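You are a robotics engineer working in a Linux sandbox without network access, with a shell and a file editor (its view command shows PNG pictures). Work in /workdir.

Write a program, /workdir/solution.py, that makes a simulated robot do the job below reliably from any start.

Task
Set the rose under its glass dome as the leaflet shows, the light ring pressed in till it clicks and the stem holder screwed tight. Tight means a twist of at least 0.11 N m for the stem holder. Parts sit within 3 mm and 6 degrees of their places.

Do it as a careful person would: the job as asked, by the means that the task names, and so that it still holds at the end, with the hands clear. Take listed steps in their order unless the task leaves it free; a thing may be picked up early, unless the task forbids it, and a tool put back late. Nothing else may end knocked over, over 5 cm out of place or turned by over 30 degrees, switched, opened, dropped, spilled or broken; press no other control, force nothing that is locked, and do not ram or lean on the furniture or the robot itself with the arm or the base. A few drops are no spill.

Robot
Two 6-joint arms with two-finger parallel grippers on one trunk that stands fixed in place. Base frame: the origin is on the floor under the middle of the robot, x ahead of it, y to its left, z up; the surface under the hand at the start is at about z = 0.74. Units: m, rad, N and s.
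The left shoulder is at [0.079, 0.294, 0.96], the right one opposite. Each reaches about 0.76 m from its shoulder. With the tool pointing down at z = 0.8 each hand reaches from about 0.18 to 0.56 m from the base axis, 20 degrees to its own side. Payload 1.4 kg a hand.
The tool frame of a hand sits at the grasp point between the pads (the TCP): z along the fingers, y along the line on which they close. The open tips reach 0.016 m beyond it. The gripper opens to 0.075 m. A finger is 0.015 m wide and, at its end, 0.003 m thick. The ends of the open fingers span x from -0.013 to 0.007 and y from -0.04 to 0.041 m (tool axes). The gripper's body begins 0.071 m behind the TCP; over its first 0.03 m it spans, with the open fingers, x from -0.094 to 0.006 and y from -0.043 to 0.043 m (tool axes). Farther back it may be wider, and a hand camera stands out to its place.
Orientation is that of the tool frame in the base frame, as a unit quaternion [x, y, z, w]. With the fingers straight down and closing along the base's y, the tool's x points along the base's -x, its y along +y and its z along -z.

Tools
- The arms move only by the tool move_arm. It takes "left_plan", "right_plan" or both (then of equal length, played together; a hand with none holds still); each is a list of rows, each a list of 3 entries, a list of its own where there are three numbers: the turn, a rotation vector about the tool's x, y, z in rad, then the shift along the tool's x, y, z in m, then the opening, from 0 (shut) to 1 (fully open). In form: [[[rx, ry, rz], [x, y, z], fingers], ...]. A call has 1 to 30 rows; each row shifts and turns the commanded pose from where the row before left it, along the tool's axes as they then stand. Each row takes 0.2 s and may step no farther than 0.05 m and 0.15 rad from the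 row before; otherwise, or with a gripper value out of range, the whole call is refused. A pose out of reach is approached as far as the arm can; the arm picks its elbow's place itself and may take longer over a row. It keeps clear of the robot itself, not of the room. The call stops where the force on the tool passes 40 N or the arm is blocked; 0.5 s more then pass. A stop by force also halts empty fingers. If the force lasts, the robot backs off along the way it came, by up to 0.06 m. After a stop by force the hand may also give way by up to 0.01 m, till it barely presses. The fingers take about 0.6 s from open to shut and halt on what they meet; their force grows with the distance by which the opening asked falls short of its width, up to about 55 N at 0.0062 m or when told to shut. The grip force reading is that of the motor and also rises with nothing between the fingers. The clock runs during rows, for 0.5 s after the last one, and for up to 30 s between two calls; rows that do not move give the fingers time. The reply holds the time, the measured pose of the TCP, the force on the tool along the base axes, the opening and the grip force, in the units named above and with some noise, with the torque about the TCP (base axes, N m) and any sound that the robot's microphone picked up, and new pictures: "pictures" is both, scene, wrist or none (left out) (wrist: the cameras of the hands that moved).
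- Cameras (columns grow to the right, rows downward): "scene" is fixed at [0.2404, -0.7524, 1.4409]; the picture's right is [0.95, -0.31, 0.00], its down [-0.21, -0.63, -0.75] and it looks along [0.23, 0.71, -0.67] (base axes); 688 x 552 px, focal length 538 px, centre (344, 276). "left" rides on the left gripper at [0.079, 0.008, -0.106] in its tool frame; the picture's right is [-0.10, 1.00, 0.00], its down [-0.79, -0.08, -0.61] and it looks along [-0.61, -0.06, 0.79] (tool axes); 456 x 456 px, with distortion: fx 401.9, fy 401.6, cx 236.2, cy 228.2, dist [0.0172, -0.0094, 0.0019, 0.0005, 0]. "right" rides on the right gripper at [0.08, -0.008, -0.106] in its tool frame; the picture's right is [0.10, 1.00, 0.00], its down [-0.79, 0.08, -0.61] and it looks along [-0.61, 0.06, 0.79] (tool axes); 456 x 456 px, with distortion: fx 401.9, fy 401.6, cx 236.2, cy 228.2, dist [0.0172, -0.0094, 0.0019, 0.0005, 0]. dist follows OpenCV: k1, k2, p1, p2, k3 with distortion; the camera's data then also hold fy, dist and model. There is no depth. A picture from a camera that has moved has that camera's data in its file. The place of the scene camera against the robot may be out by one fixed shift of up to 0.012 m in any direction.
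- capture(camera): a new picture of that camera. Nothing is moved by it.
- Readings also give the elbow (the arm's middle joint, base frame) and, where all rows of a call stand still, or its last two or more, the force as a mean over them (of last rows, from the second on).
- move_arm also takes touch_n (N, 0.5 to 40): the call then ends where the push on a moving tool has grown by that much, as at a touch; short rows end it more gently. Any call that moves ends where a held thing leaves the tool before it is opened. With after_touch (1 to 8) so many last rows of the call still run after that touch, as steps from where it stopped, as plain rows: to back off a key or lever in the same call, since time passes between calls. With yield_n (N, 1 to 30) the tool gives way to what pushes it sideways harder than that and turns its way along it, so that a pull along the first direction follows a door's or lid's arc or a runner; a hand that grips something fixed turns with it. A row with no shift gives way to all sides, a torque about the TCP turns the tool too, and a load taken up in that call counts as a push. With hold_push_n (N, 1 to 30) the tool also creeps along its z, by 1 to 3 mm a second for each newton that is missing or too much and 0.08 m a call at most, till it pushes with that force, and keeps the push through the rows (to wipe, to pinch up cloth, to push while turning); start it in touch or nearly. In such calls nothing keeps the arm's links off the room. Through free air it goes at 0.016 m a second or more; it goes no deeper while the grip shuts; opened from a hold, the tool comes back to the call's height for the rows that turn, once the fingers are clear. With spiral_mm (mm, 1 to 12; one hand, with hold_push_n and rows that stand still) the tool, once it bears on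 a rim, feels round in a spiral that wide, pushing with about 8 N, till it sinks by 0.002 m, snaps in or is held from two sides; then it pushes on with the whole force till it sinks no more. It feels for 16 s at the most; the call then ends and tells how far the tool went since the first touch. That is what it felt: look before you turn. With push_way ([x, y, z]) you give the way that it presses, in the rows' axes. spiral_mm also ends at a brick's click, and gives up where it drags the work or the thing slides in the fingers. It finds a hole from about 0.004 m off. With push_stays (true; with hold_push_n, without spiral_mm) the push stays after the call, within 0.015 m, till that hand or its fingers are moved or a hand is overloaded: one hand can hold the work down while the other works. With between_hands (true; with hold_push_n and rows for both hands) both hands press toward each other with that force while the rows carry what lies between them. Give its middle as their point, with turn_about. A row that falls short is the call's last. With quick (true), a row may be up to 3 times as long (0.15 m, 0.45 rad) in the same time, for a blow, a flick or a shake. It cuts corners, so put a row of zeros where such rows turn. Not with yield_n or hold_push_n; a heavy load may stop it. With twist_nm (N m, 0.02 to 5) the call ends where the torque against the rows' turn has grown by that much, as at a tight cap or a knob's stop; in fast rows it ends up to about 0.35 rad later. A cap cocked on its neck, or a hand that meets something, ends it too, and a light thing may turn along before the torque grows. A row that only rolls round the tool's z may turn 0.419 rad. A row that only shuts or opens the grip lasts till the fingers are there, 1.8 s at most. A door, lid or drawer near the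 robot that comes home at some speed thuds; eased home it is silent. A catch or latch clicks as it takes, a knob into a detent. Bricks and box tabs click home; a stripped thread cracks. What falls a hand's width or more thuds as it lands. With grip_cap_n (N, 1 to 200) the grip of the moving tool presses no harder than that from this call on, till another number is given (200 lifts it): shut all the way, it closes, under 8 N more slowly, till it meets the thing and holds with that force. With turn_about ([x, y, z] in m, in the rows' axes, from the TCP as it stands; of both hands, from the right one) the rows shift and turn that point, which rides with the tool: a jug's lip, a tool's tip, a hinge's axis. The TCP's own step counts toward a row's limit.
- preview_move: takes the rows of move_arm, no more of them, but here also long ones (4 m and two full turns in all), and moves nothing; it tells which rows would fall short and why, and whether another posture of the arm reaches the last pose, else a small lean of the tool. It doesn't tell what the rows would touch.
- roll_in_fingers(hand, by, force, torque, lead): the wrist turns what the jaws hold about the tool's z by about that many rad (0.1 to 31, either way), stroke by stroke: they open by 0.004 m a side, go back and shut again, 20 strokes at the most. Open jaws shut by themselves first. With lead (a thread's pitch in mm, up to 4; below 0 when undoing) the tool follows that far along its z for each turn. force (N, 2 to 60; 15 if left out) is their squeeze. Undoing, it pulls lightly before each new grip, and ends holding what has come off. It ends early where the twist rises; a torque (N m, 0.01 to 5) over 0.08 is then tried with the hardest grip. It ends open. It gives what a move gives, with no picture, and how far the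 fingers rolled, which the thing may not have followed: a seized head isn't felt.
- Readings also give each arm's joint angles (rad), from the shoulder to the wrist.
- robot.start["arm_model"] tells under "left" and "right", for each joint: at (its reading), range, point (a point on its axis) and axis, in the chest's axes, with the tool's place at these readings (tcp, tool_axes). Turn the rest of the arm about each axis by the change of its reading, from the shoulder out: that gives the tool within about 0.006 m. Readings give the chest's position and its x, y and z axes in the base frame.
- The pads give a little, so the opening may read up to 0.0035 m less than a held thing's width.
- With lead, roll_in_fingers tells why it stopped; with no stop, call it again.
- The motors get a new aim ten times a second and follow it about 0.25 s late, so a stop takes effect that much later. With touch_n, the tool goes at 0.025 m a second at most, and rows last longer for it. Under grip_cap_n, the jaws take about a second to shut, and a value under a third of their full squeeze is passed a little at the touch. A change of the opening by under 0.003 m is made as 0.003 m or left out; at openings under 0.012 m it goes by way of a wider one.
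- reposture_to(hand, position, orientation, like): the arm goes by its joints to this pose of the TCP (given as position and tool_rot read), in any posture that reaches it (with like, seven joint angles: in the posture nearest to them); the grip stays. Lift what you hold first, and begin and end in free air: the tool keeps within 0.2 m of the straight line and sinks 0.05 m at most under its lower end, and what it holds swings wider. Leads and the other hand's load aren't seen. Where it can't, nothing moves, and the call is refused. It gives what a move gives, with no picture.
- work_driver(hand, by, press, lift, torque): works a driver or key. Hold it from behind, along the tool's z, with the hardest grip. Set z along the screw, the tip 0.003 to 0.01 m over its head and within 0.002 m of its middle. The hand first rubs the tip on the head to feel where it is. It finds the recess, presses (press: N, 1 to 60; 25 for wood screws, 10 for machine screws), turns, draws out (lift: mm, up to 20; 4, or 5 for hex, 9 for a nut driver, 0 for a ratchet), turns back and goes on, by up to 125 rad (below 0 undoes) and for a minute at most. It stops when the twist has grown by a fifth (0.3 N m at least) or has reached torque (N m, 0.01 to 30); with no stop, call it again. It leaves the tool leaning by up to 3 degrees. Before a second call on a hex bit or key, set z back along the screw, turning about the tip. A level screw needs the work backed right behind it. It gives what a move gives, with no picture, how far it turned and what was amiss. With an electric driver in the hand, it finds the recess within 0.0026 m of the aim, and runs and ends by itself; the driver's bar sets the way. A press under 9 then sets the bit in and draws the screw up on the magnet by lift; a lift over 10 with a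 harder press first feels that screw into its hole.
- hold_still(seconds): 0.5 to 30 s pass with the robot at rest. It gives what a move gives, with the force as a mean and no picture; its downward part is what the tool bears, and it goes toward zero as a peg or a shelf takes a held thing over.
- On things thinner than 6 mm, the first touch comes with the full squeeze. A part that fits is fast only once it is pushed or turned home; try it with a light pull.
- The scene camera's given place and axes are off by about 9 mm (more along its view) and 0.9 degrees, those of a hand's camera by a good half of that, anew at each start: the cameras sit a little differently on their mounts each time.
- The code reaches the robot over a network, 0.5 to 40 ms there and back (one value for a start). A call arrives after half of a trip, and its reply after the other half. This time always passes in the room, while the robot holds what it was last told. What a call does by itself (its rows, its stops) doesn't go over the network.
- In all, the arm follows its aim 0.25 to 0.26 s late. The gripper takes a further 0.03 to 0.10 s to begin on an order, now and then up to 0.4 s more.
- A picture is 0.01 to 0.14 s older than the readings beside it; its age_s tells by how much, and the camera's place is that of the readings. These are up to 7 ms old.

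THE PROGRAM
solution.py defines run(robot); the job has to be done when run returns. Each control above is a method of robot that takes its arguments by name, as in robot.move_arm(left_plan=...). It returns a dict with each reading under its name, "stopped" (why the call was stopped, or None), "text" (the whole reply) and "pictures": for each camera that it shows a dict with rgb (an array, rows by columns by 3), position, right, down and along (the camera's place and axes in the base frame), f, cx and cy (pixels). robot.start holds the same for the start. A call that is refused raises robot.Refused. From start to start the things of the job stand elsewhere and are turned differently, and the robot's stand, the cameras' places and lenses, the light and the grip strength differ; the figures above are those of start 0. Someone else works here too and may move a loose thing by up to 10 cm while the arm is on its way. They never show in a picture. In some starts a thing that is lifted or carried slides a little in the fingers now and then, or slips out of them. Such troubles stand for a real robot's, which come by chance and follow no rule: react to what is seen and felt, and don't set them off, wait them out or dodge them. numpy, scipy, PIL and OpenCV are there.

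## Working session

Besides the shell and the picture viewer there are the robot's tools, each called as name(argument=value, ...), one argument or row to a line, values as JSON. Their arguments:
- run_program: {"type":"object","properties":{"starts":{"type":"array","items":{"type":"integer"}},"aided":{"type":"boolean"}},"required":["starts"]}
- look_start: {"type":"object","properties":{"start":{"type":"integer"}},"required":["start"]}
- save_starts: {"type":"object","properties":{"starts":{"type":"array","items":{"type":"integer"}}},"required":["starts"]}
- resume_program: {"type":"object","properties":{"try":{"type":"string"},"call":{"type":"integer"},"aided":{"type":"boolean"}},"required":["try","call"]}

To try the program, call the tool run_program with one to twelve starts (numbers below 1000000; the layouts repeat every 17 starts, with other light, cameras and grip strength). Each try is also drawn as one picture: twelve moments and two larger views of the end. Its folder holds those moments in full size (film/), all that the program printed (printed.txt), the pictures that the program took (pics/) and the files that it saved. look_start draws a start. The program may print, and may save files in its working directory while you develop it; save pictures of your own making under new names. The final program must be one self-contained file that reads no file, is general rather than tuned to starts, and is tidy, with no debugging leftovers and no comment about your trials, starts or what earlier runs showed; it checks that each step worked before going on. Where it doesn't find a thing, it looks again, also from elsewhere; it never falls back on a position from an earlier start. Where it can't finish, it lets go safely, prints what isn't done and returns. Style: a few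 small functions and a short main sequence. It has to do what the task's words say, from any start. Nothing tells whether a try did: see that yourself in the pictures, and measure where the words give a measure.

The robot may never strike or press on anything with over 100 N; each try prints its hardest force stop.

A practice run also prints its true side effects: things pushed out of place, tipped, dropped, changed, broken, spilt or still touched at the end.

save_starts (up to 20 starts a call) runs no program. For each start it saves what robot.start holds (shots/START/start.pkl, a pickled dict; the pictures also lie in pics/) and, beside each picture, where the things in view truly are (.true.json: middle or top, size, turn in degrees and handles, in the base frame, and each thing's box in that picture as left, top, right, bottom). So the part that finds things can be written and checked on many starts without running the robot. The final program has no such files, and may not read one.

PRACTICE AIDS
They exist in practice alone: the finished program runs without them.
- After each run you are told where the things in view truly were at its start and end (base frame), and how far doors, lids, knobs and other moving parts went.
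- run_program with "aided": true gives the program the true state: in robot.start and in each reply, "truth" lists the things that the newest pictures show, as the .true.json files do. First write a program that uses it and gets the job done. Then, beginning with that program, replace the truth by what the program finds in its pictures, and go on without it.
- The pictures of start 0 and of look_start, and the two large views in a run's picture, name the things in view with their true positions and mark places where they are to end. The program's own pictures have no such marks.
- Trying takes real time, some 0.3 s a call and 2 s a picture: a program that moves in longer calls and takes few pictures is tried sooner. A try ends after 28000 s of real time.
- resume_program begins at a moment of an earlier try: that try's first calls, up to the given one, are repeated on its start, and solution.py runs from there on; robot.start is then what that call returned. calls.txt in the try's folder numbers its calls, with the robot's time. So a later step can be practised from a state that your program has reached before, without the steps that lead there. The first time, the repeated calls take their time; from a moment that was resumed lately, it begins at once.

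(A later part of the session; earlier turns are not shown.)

```bash
cd /workdir && cat src/a_geom.py src/b_vision.py src/c_hand.py
```

```text
"""Assemble the rose keepsake as its leaflet shows.

The hands first map the table and calibrate themselves on the plinth. Each part is then found
by fitting its outline in the hand cameras, picked up, lined up while both cameras watch, seated
and checked. Poses are 4x4 matrices in the base frame, often stacked; lengths are in metres.
"""
from contextlib import suppress
from itertools import pairwise

import cv2
import numpy as np
from numpy import radians
from numpy.linalg import inv, norm
from scipy.spatial.distance import cdist
from scipy.spatial.transform import Rotation

TABLE = 0.74


class Trouble(Exception):
    """A step did not work out."""


# ---------------------------------------------------------------- geometry

def turn(i, j, angle):
    T = np.zeros(np.shape(angle) + (4, 4)) + np.eye(4)
    T[..., i, i] = T[..., j, j] = np.cos(angle)
    T[..., j, i], T[..., i, j] = np.sin(angle), -np.sin(angle)
    return T


def rx(angle):
    return turn(1, 2, angle)


def ry(angle):
    return turn(2, 0, angle)


def rz(angle):
    return turn(0, 1, angle)


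def at(x=0.0, y=0.0, z=0.0):
    T = np.zeros(np.broadcast(x, y, z).shape + (4, 4)) + np.eye(4)
    T[..., 0, 3], T[..., 1, 3], T[..., 2, 3] = x, y, z
    return T


def pose(rotation, position):
    T = at(*position)
    T[:3, :3] = rotation
    return T


def nudge(step):
    """The pose for a shift and a rotation vector."""
    return pose(cv2.Rodrigues(np.array(step[3:6], float))[0], step[:3])


def step_of(T):
    return np.r_[T[:3, 3], Rotation.from_matrix(T[:3, :3]).as_rotvec()]


def apply(T, points):
    moved = np.atleast_2d(points) @ T[..., :3, :3].swapaxes(-1, -2) + T[..., None, :3, 3]
    return moved[..., 0, :] if np.ndim(points) == 1 else moved


def heading(vector):
    return np.arctan2(vector[..., 1], vector[..., 0])


def lean(T):
    """Angle between the z axis of a pose and the vertical."""
    return np.arccos(np.clip(T[..., 2, 2], -1, 1))


def pointing(yaw, tilt):
    """A tool that points down, faces `yaw` and is tipped that way by `tilt`, camera underneath."""
    return rz(yaw) @ ry(np.pi - tilt)


def combinations(*axes):
    return [a.ravel() for a in np.meshgrid(*axes, indexing="ij")]


def around(step):
    """Angles all round, so many degrees apart."""
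    return radians(np.arange(0, 360, step))


def lathe(*profile, n=36):
    """Points of a round body, from (radius, height) pairs in mm."""
    a = np.arange(n) * 2 * np.pi / n
    return np.vstack([np.c_[r * np.cos(a), r * np.sin(a), np.full(n, z)] for r, z in profile]) / 1000


def block(xs, ys, zs):
    """Corners of a box, from its extents in mm."""
    return np.transpose(combinations(xs, ys, zs)) / 1000


# ---------------------------------------------------------------- arm kinematics

LOWEST = np.array([-2.5, -1.536, -1.05, -3.1, -1.536, -2.059])
HIGHEST = np.array([2.5, 2.059, 1.483, -0.035, 1.536, 2.059])
UPPER_ARM, FOREARM, WRIST = 0.264, (0.245, 0, 0.06), 0.074
FLANGE = at(-0.044, 0, -0.1663) @ ry(np.pi)


def shoulder(side):
    """Where an arm stands; side is 1 for the left arm, -1 for the right."""
    return np.array([0.06, 0.3 * side, 0.96])


def links(side, q):
    """Frames of the six joints and of the tool."""
    q = np.moveaxis(q, -1, 0)
    frames = [at(*shoulder(side)) @ rz(q[0])]
    for link in (at(0.02) @ ry(q[1]), at(z=UPPER_ARM) @ ry(q[2]), at(*FOREARM) @ ry(q[3]),
                 at(z=-WRIST) @ rx(q[4]), rz(q[5]), FLANGE):
        frames.append(frames[-1] @ link)
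    return np.array(frames)


def joints_for(side, T):
    """Joint angles that put the tool at T; with a stretched elbow where the arm is too short."""
    flange = T @ inv(FLANGE)
    centre = flange[..., :3, 3] - shoulder(side)
    R = rz(-heading(centre)) @ flange
    pitch = np.arctan2(R[..., 0, 2], R[..., 2, 2])
    out = norm(centre[..., :2], axis=-1) - 0.02 + WRIST * np.sin(pitch)
    up = centre[..., 2] + WRIST * np.cos(pitch)
    forearm = norm(FOREARM)
    bend = np.arccos(np.clip((out ** 2 + up ** 2 - UPPER_ARM ** 2 - forearm ** 2) / (2 * UPPER_ARM * forearm), -1, 1))
    upper = np.arctan2(out, up) - np.arctan2(forearm * np.sin(bend), UPPER_ARM + forearm * np.cos(bend))
    elbow = bend - np.arctan2(FOREARM[0], FOREARM[2])
    return np.stack([heading(centre), upper, elbow, pitch - upper - elbow,
                     -np.arcsin(np.clip(R[..., 1, 2], -1, 1)), np.arctan2(R[..., 1, 0], R[..., 1, 1])], -1)


def joint_room(q):
    """How far the joints are from their limits and from a stretched elbow."""
    return np.minimum(q - LOWEST, HIGHEST - q).min(-1)


def sag(side, q):
    """How far elbow and wrist bend under the weight of the hand."""
    frames = links(side, q)
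    weight = apply(frames[6], (-0.044, 0, -0.12))
    bent = np.zeros(np.shape(q))
    for joint, axis, softness in ((2, 1, 0.035), (3, 1, 0.13), (4, 0, 0.13)):
        way, lever = frames[joint][..., :2, axis], weight[..., :2] - frames[joint][..., :2, 3]
        bent[..., joint] = softness * (way[..., 1] * lever[..., 0] - way[..., 0] * lever[..., 1])
    return bent


# ---------------------------------------------------------------- pictures

def tint(rgb):
    """Log red/green and log green/blue relative to the table's wood, and log brightness."""
    level = np.log(rgb + 8)
    return level[..., 0] - level[..., 1] - 0.14, level[..., 1] - level[..., 2] - 0.28, level[..., 1]


def balanced(rgb):
    """The picture, smoothed and rid of the camera's colour cast where it shows enough of the table."""
    rgb = cv2.GaussianBlur(rgb.astype(np.float32), (0, 0), 0.7)
    a, b, l = tint(rgb[::4, ::4])
    wood = (np.abs(a) < 0.12) & (np.abs(b) < 0.12) & (l > 4.9)
    if wood.sum() > 500:
        rgb *= np.exp([-np.median(a[wood]), 0, np.median(b[wood])]).astype(np.float32)
    return rgb


# For each material: a score that is high on it, and the score at which it begins.
MATERIALS = {
    "brass": (lambda a, b, l: b + 2 * np.minimum(a, 0) - 2 * np.maximum(a - 0.35, 0), 0.36),
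    "green": (lambda a, b, l: 0.15 * np.minimum(b, 0.8) - a, 0.22),
    "red": (lambda a, b, l: a - 0.5 * b, 0.4),
    "marble": (lambda a, b, l: -b - np.maximum(4.4 - l, 0), 0.1),
    "black": (lambda a, b, l: 0.5 * (4.6 - l) - np.hypot(a + 0.14, b + 0.28), -0.08),
    "finger": (lambda a, b, l: 5 - l, 0.5),
    "hole": (lambda a, b, l: 5 - l, 0.7),
    "oak": (lambda a, b, l: 1.5 * a + 0.25 * (5.2 - l), 0.14),
    "glass": (lambda a, b, l: -l, None),
    "table": (lambda a, b, l: -np.maximum(np.hypot(a, b), 0.2 * (5.3 - l)), -0.08),
    "wood": (lambda a, b, l: -np.hypot(a - 0.05, 0.7 * (b - 0.11)), -0.17),
}


def sample(image, uv):
    flat = uv.reshape(-1, 2).astype(np.float32)
    rows = np.resize(flat, (len(flat) // 256 + 1, 256, 2))
    values = cv2.remap(image, rows, None, cv2.INTER_LINEAR, borderMode=cv2.BORDER_REPLICATE)
    return values.reshape(-1, *image.shape[2:])[:len(flat)].reshape(uv.shape[:-1] + image.shape[2:])


def fill(image, points, value):
    cv2.fillConvexPoly(image, cv2.convexHull(np.round(np.clip(points, -2e4, 2e4)).astype(np.int32)), value)


def disc(radius):
    return cv2.getStructuringElement(cv2.MORPH_ELLIPSE, (2 * radius + 1,) * 2)


class View:
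    """One picture of a hand camera, with the state of both arms when it was taken."""

    def __init__(self, hand, picture):
        self.hand, self.q, self.width = hand, hand.q, hand.width
        self.arms = [(arm, arm.q, arm.width) for arm in (hand, hand.other)]
        self.focal = np.array([picture["f"], picture.get("fy", picture["f"])])
        self.centre = np.array([picture["cx"], picture["cy"]]) - 0.5
        self.lens = np.array(picture.get("dist", np.zeros(5)), float)
        self.rgb, self.masks, self.solids = balanced(picture["rgb"]), {}, []
        self.place()

    def place(self):
        """Put the camera where the present calibration has it, and mask the robot."""
        self.pose = self.hand.camera(self.q)
        self.clear = np.ones(self.rgb.shape[:2], np.uint8)
        self.clear[int(self.project(apply(self.hand.frames(self.q)[6], (7e-3, 0, -0.062)))[1]):] = 0
        for arm, q, width in self.arms:
            pieces = [apply(arm.frames(q)[6], finger) for finger in both_fingers(FINGER, width)]
            if arm is not self.hand:
                pieces += [centre + radius * BALL for centre, radius in zip(*arm.balls(q, width)) if radius > 0.0095]
            for piece in pieces:
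                if ((piece - self.pose[:3, 3]) @ self.pose[:3, 2]).min() > 0.02:
                    fill(self.clear, self.project(piece), 0)
        self.clear = cv2.erode(self.clear, disc(2), borderValue=0)

    def pixels(self, points):
        """Pixels of points that are given in the camera's frame."""
        xy = points[..., :2] / np.maximum(points[..., 2:], 1e-3)
        x, y = xy[..., 0], xy[..., 1]
        r = np.minimum(x * x + y * y, 1.5)
        k1, k2, p1, p2 = self.lens[:4]
        skew = np.stack([2 * p1 * x * y + p2 * (r + 2 * x * x), p1 * (r + 2 * y * y) + 2 * p2 * x * y], -1)
        return (xy * (1 + k1 * r + k2 * r * r)[..., None] + skew) * self.focal + self.centre

    def project(self, points):
        return self.pixels((points - self.pose[:3, 3]) @ self.pose[:3, :3])

    def sees(self, uv):
        return sample(self.clear, uv) > 0

    def on_level(self, uv, z):
        """The point at height z that is seen at a pixel."""
        ray = self.pose[:3, :3] @ np.r_[(uv - self.centre) / self.focal, 1]
        return self.pose[:3, 3] + ray * (z - self.pose[2, 3]) / min(ray[2], -0.02)

    def shows(self, material):
        if material not in self.masks:
            score, threshold = MATERIALS[material]
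            if material == "hole":
                ground = tint(cv2.medianBlur(np.clip(self.rgb, 0, 255).astype(np.uint8), 21).astype(np.float32))
                threshold = np.where(MATERIALS["oak"][0](*ground) > 0.03, score(*ground) + 0.5, np.inf)
            self.masks[material] = (score(*tint(self.rgb)) > threshold).astype(np.uint8)
        return self.masks[material]


# ---------------------------------------------------------------- fitting shapes to pictures

def outline(view, C, corners, gap):
    """Points along the outline of a convex piece at pose C in the camera, with their normals."""
    uv = view.pixels(apply(C, corners))
    first = cv2.convexHull(uv.astype(np.float32), returnPoints=False).ravel()
    second = np.roll(first, -1)
    edge = uv[second] - uv[first]
    length = norm(edge, axis=1) + 1e-9
    run = np.r_[0, np.cumsum(length)]
    along = np.arange(gap / 2, run[-1], max(gap, run[-1] / 200))
    k = np.searchsorted(run, along) - 1
    share = ((along - run[k]) / length[k])[:, None]
    points = corners[first[k]] * (1 - share) + corners[second[k]] * share
    return points, np.c_[edge[k, 1], -edge[k, 0]] / length[k, None]


def find_edges(view, uv, normal, material, reach):
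    """Offsets along the normals at which the material ends, and which of them are sound."""
    score, threshold = MATERIALS[material]
    t = np.arange(-reach - 3, reach + 3.1, 0.5)
    profile = score(*tint(sample(view.rgb, uv[:, None] + normal[:, None] * t[:, None])))
    if threshold is not None:
        profile = np.clip(profile, threshold - 0.4, threshold + 0.4)
    fall = (profile[:, :-6] - profile[:, 6:]) * np.exp(-0.35 * (t[3:-3] / reach) ** 2)
    rough = t[6:-6][fall[:, 3:-3].argmax(1)]
    across = uv[:, None] + normal[:, None] * (rough[:, None] + np.arange(-3, 3.1, 0.5))[..., None]
    colours = sample(view.rgb, across)
    inner, outer = colours[:, :2].mean(1), colours[:, -2:].mean(1)
    jump = (inner - outer)[:, None]
    cover = np.clip(((colours - outer[:, None]) * jump).sum(-1) / ((jump ** 2).sum(-1) + 1), 0, 1)
    within, beyond = score(*tint(inner)), score(*tint(outer))
    sound = view.sees(across).all(1) & (within - beyond > 0.08)
    if material in ("black", "oak", "hole"):
        sound &= within > threshold - 0.25
    elif material != "glass":
        sound &= (within > threshold) & (beyond < threshold)
    if material == "marble":
        sound &= (tint(outer)[1] < 0.2) & (tint(outer)[2] > 4.4)
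    return rough + cover.sum(1) / 2 - 3.25, sound


def find_lines(view, uv, normal, width, reach):
    """Offsets along the normals of a dark line on a pale ground, and which of them are sound."""
    def green(offsets):
        return sample(view.rgb, uv[:, None] + normal[:, None] * offsets[..., None])[..., 1] + 8

    t = np.tile(np.arange(-reach, reach + 0.1, 0.5), (len(uv), 1))
    side = width[:, None] + 1.5
    depth = np.minimum(green(t + side), green(t - side)) * 3 / (green(t) + green(t + side / 4) + green(t - side / 4))
    rough = t[0][depth.argmax(1)]
    across = rough[:, None] + np.linspace(-1, 1, 25) * (side + 0.5)
    level = green(across)
    dip = np.clip(1 - level / np.linspace(level[:, 0], level[:, -1], 25).T, 0, 1)
    dip = np.clip(dip / (dip.max(1, keepdims=True) + 1e-6) - 0.3, 0, 0.4) + 1e-9
    yellow = tint(sample(view.rgb, uv[:, None] + normal[:, None] * across[..., None]))[1].max(1)
    sound = (depth.max(1) > 1.2) & (level[:, [0, -1]].min(1) > 83) & (yellow < 0.2)
    return (dip * across).sum(1) / dip.sum(1), sound & view.sees(uv + normal * rough[:, None])


def outside(uv, hulls):
    """Which pixels lie clear of some convex polygons."""
    clear = np.ones(len(uv), bool)
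    for hull in hulls:
        near = ((uv > hull.min((0, 1)) - 2) & (uv < hull.max((0, 1)) + 2)).all(1) & clear
        clear[near] = [cv2.pointPolygonTest(hull, p, True) < -1.5 for p in uv[near].tolist()]
    return clear


def match_shape(view, T, shape, reach, behind=()):
    """A shape's visible outline points, their normals, where the picture has them, which of them
    are sound, and how many points the whole outline has.

    A shape is a list of convex pieces, each with its material. `behind` lists solids that may hide it.
    """
    C = inv(view.pose) @ T
    shape = shape if C[2, 3] > 0.05 else []
    hulls = [(kind, corners, cv2.convexHull(view.pixels(apply(C, corners)).astype(np.float32)))
             for kind, corners in shape]
    covers = [cv2.convexHull(view.project(solid).astype(np.float32)) for solid in behind]
    found, total = [(np.zeros((0, 3)), np.zeros((0, 2)), np.zeros((0, 2)), np.zeros(0, bool))], 1
    for material, corners in shape:
        points, normal = outline(view, C, corners, 2.5)
        uv = view.pixels(apply(C, points))
        kin = ("red", "green") if material in ("red", "green") else (material,)
        bare = outside(uv, [hull for kind, other, hull in hulls if kind in kin and other is not corners])
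        total += bare.sum()
        bare &= view.sees(uv)
        bare[bare] = outside(uv[bare], covers)
        points, normal, uv = points[bare], normal[bare], uv[bare]
        if not len(uv):
            continue
        if material == "groove":
            width = np.abs(((view.pixels(apply(C, points * (1.06, 1.06, 1))) - uv) * normal).sum(1))
            offset, sound = find_lines(view, uv, normal, width, reach)
        else:
            offset, sound = find_edges(view, uv, normal, material, reach + 3 * (material == "red"))
        found.append((points, normal * (0.35 if material == "red" else 1), uv + normal * offset[:, None], sound))
    return [np.concatenate(column) for column in zip(*found)] + [total]


class Fit:
    """The pose at which a shape best matches some views.

    `spread` is how far the true pose may be from the guess, in mm and degrees along the guess's axes;
    `give` is a strain that the shape may be under, to either side.
    `whole` is the part of the outline that is in sight, `share` the part of that which the pictures
    confirm, `count` the number of such points. `free` is the pose with little regard to the guess.
    """

    def __init__(self, views, shape, guess, spread, reaches=(10, 6, 4, 3), behind=(), give=0):
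        def strained(x):
            return guess @ nudge(x) @ (np.eye(4) + x[6] * give)

        prior = np.diag(np.r_[np.array(spread[:3]) / 1000, radians(spread[3:]), 1] ** -2.0)
        x = np.zeros(7)
        for reach in reaches:
            matches = [match_shape(view, strained(x), shape, reach, behind) for view in views]
            for _ in range(3):
                poses = np.array([strained(x + step) for step in 1e-5 * np.eye(8, 7, -1)])
                misses = np.concatenate([((view.project(apply(poses, points[ok])) - target[ok]) * normal[ok]).sum(-1)
                                         for view, (points, normal, target, ok, _) in zip(views, matches)], -1)
                miss, slope = misses[0], (misses[1:] - misses[0]).T / 1e-5
                weight = 0.5 / (1 + (miss / max(0.7, reach / 3)) ** 2)
                information, pull = slope.T @ (slope * weight[:, None]), slope.T @ (weight * miss)
                self.free = guess @ nudge(x - np.linalg.solve(information + prior / 9, pull + prior @ x / 9))
                x = x - np.linalg.solve(information + prior, pull + prior @ x)
            if not len(miss):
                break
        visible = sum(len(match[0]) for match in matches)
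        self.pose, self.information, self.count = guess @ nudge(x), information[:6, :6], int((np.abs(miss) < 1.5).sum())
        self.share, self.whole = self.count / max(1, visible), visible / sum(match[4] for match in matches)
        self.drawn = strained(x)


# ---------------------------------------------------------------- hands

STROKE = 0.075
CAMERA = {"left": nudge([0.0794, 0.0078, -0.1071, -0.4968, -0.5476, 1.6017]),
          "right": nudge([0.0798, -0.0078, -0.1061, -0.5338, -0.4839, 1.4167])}
FINGERTIP = np.array([[7, 0, 16], [7, 2.7, 16], [-3.9, 0, 16], [-16.4, 0, 2.1], [-30.3, 0, -19.3],
                      [7, 7.4, -10.1], [7, 0, -30]]) / 1000
FINGER = np.vstack([FINGERTIP, np.array([[-70, 0, -66], [7, 0, -66], [7, 20, -42], [7, 25, -66]]) / 1000])
BALL = lathe((0, -1), (0.71, -0.71), (1, 0), (0.71, 0.71), (0, 1), n=8) * 1000

# Balls (x, y, z, radius) that cover a finger, the rest of the hand and the forearm.
FINGER_BALLS = np.array([[4, 1.5, 13, 3], [-2, 1.5, 12, 3], [3, 3, 0, 4], [-13, 3, 0, 4], [2, 4, -15, 5],
                         [-26, 4, -18, 5], [-1, 8, -35, 9], [-44, 6, -37, 7], [-2, 16, -55, 9],
                         [-65, 8, -52, 9]]) / 1000
HAND_BALLS = np.array([[x, y, -82, 18] for x in (-80, -44, -8) for y in (-29, 0, 29)]
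                      + [[-44, 0, z, 33] for z in (-115, -150, -180)]
                      + [[20, 0, -120, 10], [50, 0, -120, 10], [87, -6, -116, 19], [87, 6, -116, 19]]) / 1000
FOREARM_BALLS = np.array([[x, 0, 60 * min(1, x / 80), 40] for x in (0, 60, 120, 180, 245)]) / 1000


def both_fingers(points, width):
    left = points + np.eye(points.shape[1])[1] * width / 2
    return left, left * (1, -1, 1, 1)[:points.shape[1]]


class Hand:
    """One arm. `trim` holds its joint offsets, the shift of its base and that of its camera."""

    def __init__(self, robot, name):
        self.robot, self.name, self.side = robot, name, 1 if name == "left" else -1
        self.trim, self.opening, self.other, self.load, self.finger_sights = np.zeros(15), 1.0, None, None, []
        self.heard = []
        self.note(robot.start)
        self.aim = self.first = self.q

    def note(self, reply):
        self.reply = reply
        rotation = Rotation.from_quat(reply[self.name + "_tool_rot"]).as_matrix()
        self.q = joints_for(self.side, pose(rotation, reply[self.name + "_position"]))
        self.width = reply[self.name + "_gripper_width"]
        self.force = np.array(reply[self.name + "_contact_force"])
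        self.heard += [reply["heard"]] if reply.get("heard") else []

    def frames(self, q, trim=None):
        """Where the joints and the tool truly are at the readings q."""
        trim = self.trim if trim is None else trim
        return at(*trim[6:9]) @ links(self.side, q + trim[:6] + sag(self.side, q))

    def camera(self, q, trim=None):
        trim = self.trim if trim is None else trim
        return self.frames(q, trim)[6] @ CAMERA[self.name] @ nudge(trim[9:])

    @property
    def pose(self):
        return self.frames(self.q)[6]

    def solve(self, T):
        """The readings at which the tool truly is at T, and how much room the joints then have."""
        true = joints_for(self.side, at(*-self.trim[6:9]) @ T)
        q = true - self.trim[:6]
        q = q - sag(self.side, q)
        return q, np.minimum(joint_room(true), joint_room(q))

    def balls(self, q, width):
        """Centres and radii of balls that cover the arm; the four at the fingertips come first."""
        hand = np.vstack([np.stack(both_fingers(FINGER_BALLS, width), 1).reshape(-1, 4), HAND_BALLS])
        frames = self.frames(q)
        centres = np.concatenate([apply(frames[6], hand[:, :3]), apply(frames[2], FOREARM_BALLS[:, :3])], -2)
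        return centres, np.r_[hand[:, 3], FOREARM_BALLS[:, 3]]

    def rows_to(self, q, pace):
        """Rows that take the aim straight through joint space to q."""
        count = int(np.ceil(max(np.abs(q - self.aim).sum() / 0.14, 1)))
        while True:
            poses = links(self.side, np.linspace(self.aim, q, count + 1))[6]
            steps = inv(poses[:-1]) @ poses[1:]
            if norm(steps[:, :3, 3], axis=1).max() <= pace:
                self.aim = q
                return [[step[3:].tolist(), step[:3].tolist(), self.opening] for step in map(step_of, steps)]
            count += 1

    def play(self, rows, rest=2, **options):
        rows = rows + [[[0, 0, 0], [0, 0, 0], self.opening]] * rest
        for first in range(0, len(rows), 30):
            self.note(self.robot.move_arm(**{self.name + "_plan": rows[first:first + 30]}, **options))
            self.other.note(self.reply)
            if self.reply["stopped"] or "out of reach" in self.reply["text"]:
                self.aim = self.q.copy()
                raise Trouble(self.reply["stopped"] or f"out of the {self.name} arm's reach")

    def follow(self, path, pace=0.035, rest=2):
        """Run through a list of joint readings."""
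        self.play([row for q in path for row in self.rows_to(q, pace)], rest)

    def line(self, start, end):
        """Joint readings along the straight way between two poses."""
        step = step_of(inv(start) @ end)
        count = int(max(norm(step[:3]) / 0.015, norm(step[3:]) / 0.1)) + 1
        path, room = self.solve(np.array([start @ nudge(step * (k + 1) / count) for k in range(count)]))
        if room.min() < 0:
            raise Trouble(f"out of the {self.name} arm's reach")
        return path

    def settle(self, T, within=0.001):
        """Work off what friction in the joints leaves of the way to T."""
        goal = self.line(T, T)[0]
        for k in range(12):
            miss = T[:3, 3] - self.pose[:3, 3]
            if k < 4 and norm(step_of(inv(self.pose) @ T)[3:]) > 0.012:
                self.follow([self.aim + 0.8 * (goal - self.q)], rest=0)
            elif norm(miss) > within:
                self.shift(0.6 * miss)

    def slide(self, T, pace=0.02, within=0.001):
        """Go straight to T."""
        self.follow(self.line(self.pose, T), pace)
        self.settle(T, within)

    def advance(self, start, end, **options):
        """Move the aim by the short way from one pose to another."""
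        here, there = self.solve(np.array([start, end]))[0]
        self.play(self.rows_to(self.aim + there - here, 0.02), 0, **options)

    def shift(self, way):
        self.advance(self.pose, at(*way) @ self.pose)

    def lower(self, T, push=7.0, guided=0.0):
        """Go down to T in small steps until the tool is there, pushes with so many newtons or bends the wrist.

        The readings steer it, but for the last stretch, on which a seat guides it. Gives the height that is left.
        """
        start, forces = self.pose, [self.force[2]] * 2
        for _ in range(90):
            aside, height = (T - self.pose)[:2, 3], (self.pose - T)[2, 3]
            bent = norm(step_of(self.pose @ inv(start))[3:5])
            felt = np.array(forces[-2:]) - np.median(forces[:6])
            if height < 0.0005 or felt.min() > push or felt[1] > 2 * push or bent > 0.022:
                break
            steered = height > guided
            step = np.clip(min(abs(height - guided), height) / 4, 0.001, 0.003 if steered else 0.002)
            if steered and norm(aside) > 0.0009 + (height - guided) / 5:
                step = 0.0003
            self.shift(np.r_[0.45 * steered * aside, -step])
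            forces.append(self.force[2])
            trace(self, T, step)
        return height

    def open(self, width):
        self.opening = float(np.clip(width / STROKE, 0, 1))
        self.play([], 4)

    def shut(self, force):
        self.opening = 0.0
        self.play([], 8, grip_cap_n=force)

    def look(self):
        return View(self, self.robot.capture(camera=self.name)["pictures"][self.name])

    def look_from(self, q):
        self.follow([q])
        return self.look()
```

run_program(
  starts=[0,1,2,3],
  aided=true,
)

```text
start 0: the program ran to its end; ended at 2109 s after 1804 calls; force stops 0; side effects: none; picture: runs/029_start0/film.png
truly, at the start (base frame, m): marble plinth middle [0.549, 0.172, 0.767], turned -1.0 degrees; moss cushion middle [0.33, 0.075, 0.752], turned -122.0 degrees; leaf sprig middle [0.703, 0.024, 0.747], turned 29.0 degrees; rose head middle [0.373, -0.41, 0.761], turned 39.0 degrees; glass dome middle [0.55, -0.227, 0.822], turned -82.0 degrees; name plate middle [0.489, -0.361, 0.765], turned -55.0 degrees; light ring middle [0.354, -0.076, 0.746], turned 141.0 degrees; stem holder middle [0.429, 0.016, 0.751], turned 149.0 degrees; rose block middle [0.4, -0.195, 0.755], turned -90.0 degrees; plate block middle [0.489, -0.361, 0.75], turned -55.0 degrees
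truly, at the end (base frame, m): marble plinth middle [0.438, 0.139, 0.767], turned -59.0 degrees; moss cushion middle [0.438, 0.139, 0.776], turned -105.0 degrees; leaf sprig middle [0.438, 0.139, 0.806], turned -59.0 degrees; rose head middle [0.438, 0.141, 0.844], turned -163.0 degrees; glass dome middle [0.439, 0.14, 0.843], turned -31.0 degrees; name plate middle [0.39, 0.11, 0.782], turned -59.0 degrees; light ring middle [0.438, 0.139, 0.771], turned 170.0 degrees; stem holder middle [0.438, 0.139, 0.805], turned 15.0 degrees; copper boiler middle [0.39, -0.545, 0.786], turned -90.0 degrees; rose block middle [0.4, -0.195, 0.755], turned -90.0 degrees; plate block middle [0.489, -0.36, 0.75], turned -55.0 degrees; stove sleeve middle [0.37, -0.665, 0.762], turned -90.0 degrees; onion head middle [0.505, -0.5, 0.77], turned -90.0 degrees

start 1: the program ran to its end; ended at 1751 s after 1496 calls; force stops 0; side effects: none; picture: runs/029_start1/film.png
truly, at the start (base frame, m): marble plinth middle [0.369, -0.117, 0.767], turned 165.0 degrees; moss cushion middle [0.549, -0.124, 0.752], turned -170.0 degrees; leaf sprig middle [0.574, -0.048, 0.747], turned -25.0 degrees; rose head middle [0.622, -0.276, 0.761], turned 80.0 degrees; glass dome middle [0.509, -0.284, 0.822], turned -85.0 degrees; name plate middle [0.514, -0.418, 0.765], turned -91.0 degrees; light ring middle [0.351, 0.072, 0.746], turned 137.0 degrees; stem holder middle [0.447, 0.038, 0.751], turned -113.0 degrees; rose block middle [0.4, -0.245, 0.755], turned -90.0 degrees; plate block middle [0.514, -0.418, 0.75], turned -91.0 degrees; onion head middle [0.505, -0.55, 0.77], turned -90.0 degrees; copper boiler middle [0.39, -0.595, 0.786], turned -90.0 degrees
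truly, at the end (base frame, m): marble plinth middle [0.395, -0.068, 0.767], turned -121.0 degrees; moss cushion middle [0.395, -0.068, 0.776], turned -153.0 degrees; leaf sprig middle [0.358, 0.114, 0.747], turned 58.0 degrees; rose head middle [0.622, -0.276, 0.761], turned 80.0 degrees; glass dome middle [0.509, -0.284, 0.822], turned -85.0 degrees; name plate middle [0.514, -0.418, 0.765], turned -91.0 degrees; light ring middle [0.395, -0.068, 0.771], turned 120.0 degrees; stem holder middle [0.395, -0.068, 0.805], turned -25.0 degrees; rose block middle [0.4, -0.245, 0.755], turned -90.0 degrees; copper boiler middle [0.39, -0.595, 0.786], turned -90.0 degrees; plate block middle [0.514, -0.418, 0.75], turned -91.0 degrees; onion head middle [0.505, -0.55, 0.77], turned -90.0 degrees

start 2: the program ran to its end; ended at 1484 s after 1142 calls; force stops 0; side effects: none; picture: runs/029_start2/film.png
truly, at the start (base frame, m): marble plinth middle [0.475, -0.01, 0.767], turned -169.0 degrees; moss cushion middle [0.576, 0.12, 0.752], turned 46.0 degrees; leaf sprig middle [0.321, -0.043, 0.747], turned 179.0 degrees; rose head middle [0.257, -0.131, 0.761], turned -137.0 degrees; glass dome middle [0.493, -0.265, 0.822], turned -68.0 degrees; name plate middle [0.282, -0.292, 0.765], turned -80.0 degrees; light ring middle [0.348, 0.132, 0.746], turned 41.0 degrees; stem holder middle [0.588, 0.192, 0.751], turned -32.0 degrees; rose block middle [0.35, -0.195, 0.755], turned -90.0 degrees; plate block middle [0.282, -0.292, 0.75], turned -80.0 degrees; onion head middle [0.455, -0.5, 0.77], turned -90.0 degrees; leaflet middle [0.678, -0.19, 0.873], turned -93.0 degrees; copper boiler middle [0.34, -0.545, 0.786], turned -90.0 degrees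; petal column middle [0.45, -0.6, 0.768], turned -90.0 degrees
truly, at the end (base frame, m): marble plinth middle [0.454, -0.086, 0.767], turned -66.0 degrees; moss cushion middle [0.454, -0.086, 0.776], turned 22.0 degrees; leaf sprig middle [0.455, -0.086, 0.806], turned 120.0 degrees; rose head middle [0.453, -0.083, 0.844], turned -24.0 degrees; glass dome middle [0.455, -0.086, 0.843], turned -38.0 degrees; name plate middle [0.403, -0.108, 0.782], turned -66.0 degrees; light ring middle [0.454, -0.086, 0.771], turned 6.0 degrees; stem holder middle [0.454, -0.086, 0.805], turned 155.0 degrees; plate block middle [0.284, -0.29, 0.75], turned -79.0 degrees; copper boiler middle [0.34, -0.545, 0.786], turned -90.0 degrees; rose block middle [0.35, -0.195, 0.755], turned -90.0 degrees; onion head middle [0.455, -0.5, 0.77], turned -90.0 degrees; petal column middle [0.45, -0.6, 0.768], turned -90.0 degrees

start 3: the program ran to its end; ended at 1723 s after 1423 calls; force stops 0; side effects: none; picture: runs/029_start3/film.png
truly, at the start (base frame, m): marble plinth middle [0.495, 0.104, 0.767], turned 143.0 degrees; moss cushion middle [0.638, 0.248, 0.752], turned -58.0 degrees; leaf sprig middle [0.503, 0.287, 0.747], turned -142.0 degrees; rose head middle [0.304, -0.126, 0.761], turned 91.0 degrees; glass dome middle [0.52, -0.247, 0.822], turned 80.0 degrees; name plate middle [0.524, -0.123, 0.765], turned -67.0 degrees; light ring middle [0.387, 0.262, 0.746], turned 91.0 degrees; stem holder middle [0.713, 0.231, 0.751], turned -67.0 degrees; rose block middle [0.4, -0.045, 0.755], turned -90.0 degrees; plate block middle [0.524, -0.123, 0.75], turned -67.0 degrees
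truly, at the end (base frame, m): marble plinth middle [0.347, 0.086, 0.767], turned 4.0 degrees; moss cushion middle [0.347, 0.086, 0.776], turned -95.0 degrees; leaf sprig middle [0.347, 0.086, 0.806], turned -176.0 degrees; rose head middle [0.347, 0.087, 0.844], turned 149.0 degrees; glass dome middle [0.346, 0.085, 0.843], turned 134.0 degrees; name plate middle [0.35, 0.03, 0.782], turned 4.0 degrees; light ring middle [0.347, 0.086, 0.771], turned 72.0 degrees; stem holder middle [0.347, 0.086, 0.805], turned -112.0 degrees; copper boiler middle [0.39, -0.395, 0.786], turned -90.0 degrees; stove sleeve middle [0.37, -0.515, 0.762], turned -90.0 degrees; petal column middle [0.5, -0.45, 0.768], turned -90.0 degrees
```

```bash
cd /workdir && cat src/d_shapes.py src/e_calib.py src/f_map.py
```

```text
# ---------------------------------------------------------------- the things on the table

def leaf(x_side, y_side):
    base, tip = np.array([9.4, 4.1, 1.6]), np.array([35.7, 15.9, 6.2])
    widths = ((0, 0.3), (0.15, 0.75), (0.38, 1), (0.6, 0.85), (0.8, 0.48), (1, 0))
    return np.array([base + (tip - base) * along + np.multiply(edge, wide) for along, wide in widths
                     for edge in ((-4.2, 9.4, 1.8), (4.2, -9.4, 1.8))]) * (x_side, y_side, 1) / 1000


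def plate_outline(foot):
    return np.vstack([block((-20, 20), (-1.5, 1.5), (foot, 22)), block((-16, 16), (-1.5, 1.5), (27,))])


class Place:
    """A spot on the table where a thing may be, how sure that is, and the sightings of it."""

    def __init__(self, spot, rest, belief=0.0):
        self.spot, self.rest, self.belief, self.sightings = level(spot), rest, belief, []


class Thing:
    """Something that is recognised by its shape; the first piece's material is what it is sought by.

    `rests` are the ways in which it can lie on the table, each a pose and the turn about the
    vertical, in degrees, after which it looks the same again. `stand` is what it stands in there.
    A thing that is held or built in has a `carrier` and a pose `offset` from it.
    """

    def __init__(self, name, shape, *rests, stand=()):
        self.name, self.shape, self.rests, self.stand = name, shape, rests, list(stand)
        self.places, self.carrier, self.offset, self.last_seen = [], None, None, at(0.45, 0, TABLE)
        self.corners = np.vstack([corners for _, corners in shape])
        self.radius = max(norm(corners[:, :2], axis=1).max() for _, corners in self.lying(rests[0]))

    @property
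    def place(self):
        return max(self.places, key=lambda place: place.belief, default=None)

    @property
    def known(self):
        return bool(self.carrier or self.places and self.place.belief > 40)

    @property
    def pose(self):
        return self.carrier.pose @ self.offset if self.carrier else self.place.spot @ self.place.rest[0]

    def lying(self, rest):
        """The shape as it rests on the table."""
        return [(material, apply(rest[0], corners)) for material, corners in self.shape] + self.stand

    def solids(self):
        return [apply(self.pose, corners) for _, corners in self.shape]

    def stand_solids(self):
        return [apply(self.place.spot, corners) for _, corners in self.stand if self.places]


def level(T):
    """The pose on the table's top that lies under T and faces the same way."""
    return at(T[0, 3], T[1, 3], TABLE) @ rz(heading(T[:3, 0]))


def make_things():
    upright = np.eye(4)
    cap = [(47.85 * np.cos(a), 99.6 + 41.6 * np.sin(a)) for a in np.linspace(0, 1.4, 7)]
    bloom = (8.7, 47), (16, 51), (19.9, 57), (21.3, 64), (19.4, 72), (16.6, 79), (9.7, 84)
    things = [
        Thing("plinth", [("marble", lathe((68, 4), (68, 26), (66.8, 27.3), n=72)),
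                         ("groove", lathe((46.65, 26.8), n=72)),
                         ("brass", block((-23.3, 23.3), (-60.4, -51.7), (27.3, 35.7))),
                         ("brass", lathe((2.6, 30), (2.6, 52.5), (1.6, 53.5), n=16))], (upright, 360)),
        Thing("dome", [("brass", lathe((10.6, 151.9), (10.6, 162.4), (6.9, 165))),
                       ("brass", lathe((10.5, 137.4), (10.5, 141.4))), ("brass", lathe((4.6, 141), (4.6, 152), n=16)),
                       ("glass", lathe((47.85, 0), *cap, n=48))], (upright, 0)),
        Thing("ring", [("black", lathe((29.1, 0), (29.1, 11.8), n=48))], (upright, 0)),
        Thing("moss", [("green", lathe((18.9, 0), (18.9, 20.1), (15.2, 24)))], (upright, 0)),
        Thing("sprig", [("green", lathe((10.5, 0), (10.5, 14.8)))]
              + [("green", leaf(x, y)) for x in (1, -1) for y in (1, -1)], (upright, 180)),
        Thing("rose", [("red", lathe(*bloom, n=24)), ("green", lathe((1, 0), (2.5, 3), (3, 36), n=16)),
                       ("green", lathe((3, 36), (7, 44), (10, 49), n=16))],
              (at(z=0.021) @ ry(np.pi / 2) @ at(z=-0.065), 360)),
        Thing("holder", [("brass", lathe((12.9, 0), (12.9, 10.7))), ("brass", lathe((6.8, 10.7), (6.8, 33.9)))],
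              (at(z=0.0118) @ ry(radians(104.5)) @ at(z=-0.014), 360), (upright, 0)),
        Thing("plate", [("brass", plate_outline(8))], (at(z=0.012), 180),
              stand=[("oak", block((-35, 35), (-25, 25), (0, 20)))]),
        Thing("rose block", [("hole", lathe((4, 30), n=12)), ("oak", block((-30, 30), (-30, 30), (0, 30)))],
              (upright, 90))]
    return {thing.name: thing for thing in things}


def blobs(view, shape):
    """Places on the table at which a patch of a shape's colour has about the right size."""
    material = shape[0][0]
    corners = np.vstack([corners for kind, corners in shape if kind == material])
    mask = cv2.morphologyEx(view.shows(material), cv2.MORPH_CLOSE, disc(2)) * view.clear
    _, _, stats, centres = cv2.connectedComponentsWithStats(mask)
    for area, uv in zip(stats[1:, 4], centres[1:]):
        point = view.on_level(uv, TABLE + corners[:, 2].mean())
        if area > 10 and norm(point - view.pose[:3, 3]) < 0.6 and norm(point[:2]) < 0.9:
            outlines = view.project(apply(at(*point[:2], TABLE) @ rz(around(45)[:4]), corners)).astype(np.float32)
            areas = [cv2.contourArea(cv2.convexHull(points)) for points in outlines]
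            if 0.2 * min(areas) < area < 1.7 * max(areas):
                yield point[:2]


def rough_spot(view, shape, point, radius, period):
    """The spot near a point at which the inside of a shape best falls on its colours."""
    shifts = np.linspace(-0.25, 0.25, 5) * radius
    x, y, yaw = combinations(shifts, shifts, radians(np.arange(0, max(period, 1), 10)))
    spots = at(point[0] + x, point[1] + y, TABLE) @ rz(yaw)
    score = -np.hypot(x, y)
    for material, corners in shape:
        if material not in ("groove", "glass"):
            inner = corners[::len(corners) // 20 + 1] * 0.8 + corners.mean(0) * 0.2
            uv = view.project(apply(spots, inner))
            score = score + np.where(view.sees(uv), sample(view.shows(material), uv), 0.4).mean(1)
    return spots[score.argmax()]


def track(view, thing, others, slack=2.0):
    """Weigh a thing's possible places by a view; the fit of the likeliest, if the view confirms it.

    slack is how far off the camera may be, in mm.
    """
    def fit_at(spot, rest):
        near = norm(spot[:2, 3] - view.pose[:2, 3])
        hiding = [solid for other in others if other.name != "dome" for solid in other.solids()
                  if norm(solid[:, :2].mean(0) - view.pose[:2, 3]) < near or other.carrier is thing]
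        spread = (10 + slack, 10 + slack, slack, slack / 4, slack / 4, 12 if rest[1] else 0.01)
        return Fit([view], thing.lying(rest), spot, spread, (14, 10, 6, 4, 3), hiding)

    def confirms(fit):
        return fit.share > 0.55 and fit.count > 20 and fit.whole > 0.3

    fits = {place: fit_at(place.spot, place.rest) for place in thing.places}
    for rest in thing.rests:
        shape = thing.lying(rest)
        for point in blobs(view, shape):
            taken = [(other.pose, other.radius * 0.8) for other in others]
            taken += [(fit.pose, thing.radius) for fit in fits.values() if confirms(fit) and fit.share > 0.9]
            if all(norm(T[:2, 3] - point) > radius for T, radius in taken):
                fit = fit_at(rough_spot(view, shape, point, thing.radius, rest[1]), rest)
                if confirms(fit):
                    same = [place for place in fits if place.rest is rest and alike(place, fit.pose, slack)]
                    if not same or fit.count > fits[same[0]].count:
                        fits[same[0] if same else Place(fit.pose, rest)] = fit
    for place, fit in fits.items():
        rivals = [rival for rival in fits.values() if norm(rival.pose[:2, 3] - fit.pose[:2, 3]) < thing.radius]
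        if confirms(fit) and all(fit.count * fit.share > 0.97 * rival.count * rival.share for rival in rivals):
            place.belief = min(place.belief + fit.count * fit.share ** 3, 300)
            place.sightings.append(Sighting(view, fit, thing.radius))
            place.spot = level(fit.pose)
        elif fit.whole > 0.6:
            place.belief *= 0.25 if fit.share < 0.4 else 0.7
    ranked = sorted((place for place in fits if place.belief > 3), key=lambda place: -place.belief)
    thing.places = [place for k, place in enumerate(ranked)
                    if not any(better.rest is place.rest and alike(better, place.spot, 0) for better in ranked[:k])]
    if thing.known:
        thing.last_seen = thing.pose
    return fits[thing.place] if thing.places and confirms(fits[thing.place]) else None


def alike(place, spot, slack):
    """Whether a spot is the same as a place, but for the error of the camera."""
    period = radians(place.rest[1] or 1)
    turned = (heading(spot[:3, 0]) - heading(place.spot[:3, 0]) + period / 2) % period - period / 2
    return norm(spot[:2, 3] - place.spot[:2, 3]) < 0.014 + slack * 0.002 and abs(turned) < 0.3


# ---------------------------------------------------------------- calibration

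TRIM_SPREAD = np.r_[radians([1, 1, 1, 4, 3, 3]), 0.02, 0.02, 0.015, 0.004, 0.004, 0.005, radians([0.3] * 3)]


class Sighting:
    """A fitted pose in a camera's frame, with weights for how far it can be trusted."""

    def __init__(self, view, fit, radius):
        self.hand, self.q, self.seen = view.hand, view.q, inv(view.pose) @ fit.free
        ray = np.r_[inv(self.seen)[:3, 3], 0, 0, 0]
        floor = np.diag([0.0006] * 3 + [0.004] * 3) ** 2 + np.outer(ray, ray) * (norm(ray) / radius / 1500) ** 2
        self.weight = np.linalg.cholesky(inv(inv(fit.information + np.eye(6)) + floor)).T


def sight_fingers(view):
    """Note where the camera has the two fingertips."""
    view.clear[:] = 1
    shape = [("finger", tip) for tip in both_fingers(FINGERTIP, view.width)]
    fit = Fit([view], shape, view.hand.frames(view.q)[6], (5, 5, 5, 0.2, 0.2, 0.2), (30, 22, 14, 8, 5, 3, 3))
    if fit.count > 50:
        view.hand.finger_sights.append(Sighting(view, fit, 0.05))
    view.place()


def weighted_misses(errors, sightings, periods=None):
    """Shift and turn of each of some poses, weighted as its sighting says."""
    if periods is not None:
        errors = errors @ rz(-np.round(heading(errors[:, :3, 0]) / periods) * periods)
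    steps = np.c_[errors[:, :3, 3], Rotation.from_matrix(errors[:, :3, :3]).as_rotvec()]
    return np.einsum("nij,nj->ni", [sighting.weight for sighting in sightings], steps).ravel()


def calibrate(hands, places):
    """Find the trims of the hands, and the places, that best explain all sightings."""
    def misses(x):
        spots, out, priors = x[15 * len(hands):].reshape(-1, 3), [], []
        spots = at(spots[:, 0], spots[:, 1], TABLE) @ rz(spots[:, 2])
        for hand, trim in zip(hands, x[:15 * len(hands)].reshape(-1, 15)):
            pairs = [(k, s) for k, place in enumerate(places) for s in place.sightings if s.hand is hand]
            if pairs:
                index, sightings = map(list, zip(*pairs))
                seen = hand.camera(np.array([s.q for s in sightings]), trim) @ [s.seen for s in sightings]
                periods = radians([places[k].rest[1] or 1e-3 for k in index])
                out.append(weighted_misses(inv(seen) @ spots[index], sightings, periods))
            if hand.finger_sights:
                seen = CAMERA[hand.name] @ nudge(trim[9:]) @ [s.seen for s in hand.finger_sights]
                out.append(weighted_misses(inv(seen), hand.finger_sights))
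            drift = hand.frames(hand.first, trim)[6] - links(hand.side, hand.first)[6]
            priors += [trim / TRIM_SPREAD, drift[:3, 3] / 0.006]
        priors = np.concatenate(priors + [(x - start)[15 * len(hands):]])
        return np.concatenate(out + [priors]), len(priors)

    x = start = np.concatenate([hand.trim for hand in hands]
                               + [(*place.spot[:2, 3], heading(place.spot[:3, 0])) for place in places])
    for tolerance in (30, 6, 2.5):
        miss, firm = misses(x)
        slope = np.array([(misses(x + 1e-6 * e)[0] - miss) / 1e-6 for e in np.eye(len(x))]).T
        step = np.zeros(len(x))
        for _ in range(6):
            weight = 1 / (1 + ((miss + slope @ step) / tolerance) ** 2)
            weight[-firm:] = 1
            step = -np.linalg.solve(slope.T @ (slope * weight[:, None]), slope.T @ (weight * miss))
        x = x + step
    for hand, trim in zip(hands, x[:15 * len(hands)].reshape(-1, 15)):
        hand.trim = trim
    for place, (px, py, yaw) in zip(places, x[15 * len(hands):].reshape(-1, 3)):
        place.spot = at(px, py, TABLE) @ rz(yaw)


# ---------------------------------------------------------------- obstacles

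CELL, CORNER, CELLS = 0.003, np.array([0.0, -0.75]), (330, 500)
GROUND = np.stack(np.meshgrid(*[CORNER[k] + CELL * np.arange(CELLS[k]) for k in (0, 1)], indexing="ij"), -1)


def cells_of(points):
    """Column and row in the maps."""
    return ((points[..., :2] - CORNER) / CELL)[..., ::-1]


def read(image, points):
    column, row = np.moveaxis(np.round(cells_of(points)).astype(int), -1, 0)
    return image[..., np.clip(row, 0, CELLS[0] - 1), np.clip(column, 0, CELLS[1] - 1)]


def table_top(views):
    """Which cells lie on the table."""
    votes = np.zeros(CELLS)
    for view in views:
        uv = view.project(np.dstack([GROUND, np.full(CELLS, TABLE)]))
        votes += sample(view.shows("table") * view.clear, uv)
    bare = cv2.morphologyEx((votes > 0).astype(np.uint8), cv2.MORPH_OPEN, disc(4))
    _, labels, stats, _ = cv2.connectedComponentsWithStats(bare)
    top = np.zeros(CELLS, np.uint8)
    fill(top, np.argwhere(labels == 1 + stats[1:, 4].argmax())[:, ::-1], 1)
    return top


def backwards(top):
    """The way from the table's front edge to its back."""
    front = GROUND[top > 0][norm(GROUND[top > 0], axis=1).argmin()]
    return front / norm(front)


def clutter_heights(views, solids, top):
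    """How high strange things stand on the table at the most, by carving away all that shows wood."""
    region = np.zeros(CELLS, np.uint8)
    fill(region, cells_of(np.vstack([GROUND[top > 0], GROUND[top > 0] + 0.3 * backwards(top)])), 1)
    ballots = []
    for view in views:
        known = np.zeros_like(view.clear)
        for solid in solids + view.solids:
            if ((solid - view.pose[:3, 3]) @ view.pose[:3, 2]).min() > 0.02:
                fill(known, view.project(solid), 1)
        ballots.append(np.where(view.shows("wood"), -2.5, np.where(cv2.dilate(known, disc(5)), -0.01, 1)) * view.clear)
    heights, solid = np.zeros(CELLS, np.float32), cv2.erode(region, disc(3)) > 0
    levels = (0.006, 0.02, 0.035, 0.05, 0.07, 0.09, 0.12, 0.15, 0.19, 0.23, 0.28)
    for height, above in zip(levels, levels[1:]):
        points = np.c_[GROUND[solid], np.full(solid.sum(), TABLE + height)]
        solid[solid] = sum(sample(ballot, view.project(points)) for view, ballot in zip(views, ballots)) >= 0
        solid = cv2.morphologyEx(solid.astype(np.uint8), cv2.MORPH_OPEN, disc(2)) > 0
        heights[cv2.dilate(solid.astype(np.uint8), disc(1)) > 0] = TABLE + above
    return heights


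class Obstacles:
    """A map of heights that tells how far points are from what stands on the table."""
    RINGS = (0, 1, 2, 3, 5, 7, 10, 14, 20, 28)

    def __init__(self, clutter, solids):
        heights = clutter.copy()
        heights[(GROUND[..., 0] < 0.163) & (np.abs(GROUND[..., 1]) < 0.43)] = 0.865
        heights[norm(np.abs(GROUND) - shoulder(1)[:2], axis=-1) < 0.068] = 1.0
        for solid in solids:
            footprint = np.zeros(CELLS, np.uint8)
            fill(footprint, cells_of(solid), 1)
            heights = np.maximum(heights, footprint * np.float32(solid[:, 2].max()))
        layers = [heights]
        for grown in np.diff(self.RINGS):
            layers.append(cv2.dilate(layers[-1], disc(grown)))
        self.layers = np.array(layers)

    def distance(self, points):
        across = np.convolve(self.RINGS, (0.5, 0.5))[:-1] * CELL
        above = np.maximum(points[..., 2] - read(self.layers, points), 0)
        return np.minimum(np.hypot(across.reshape((-1,) + (1,) * (points.ndim - 1)), above).min(0), 0.09)
```

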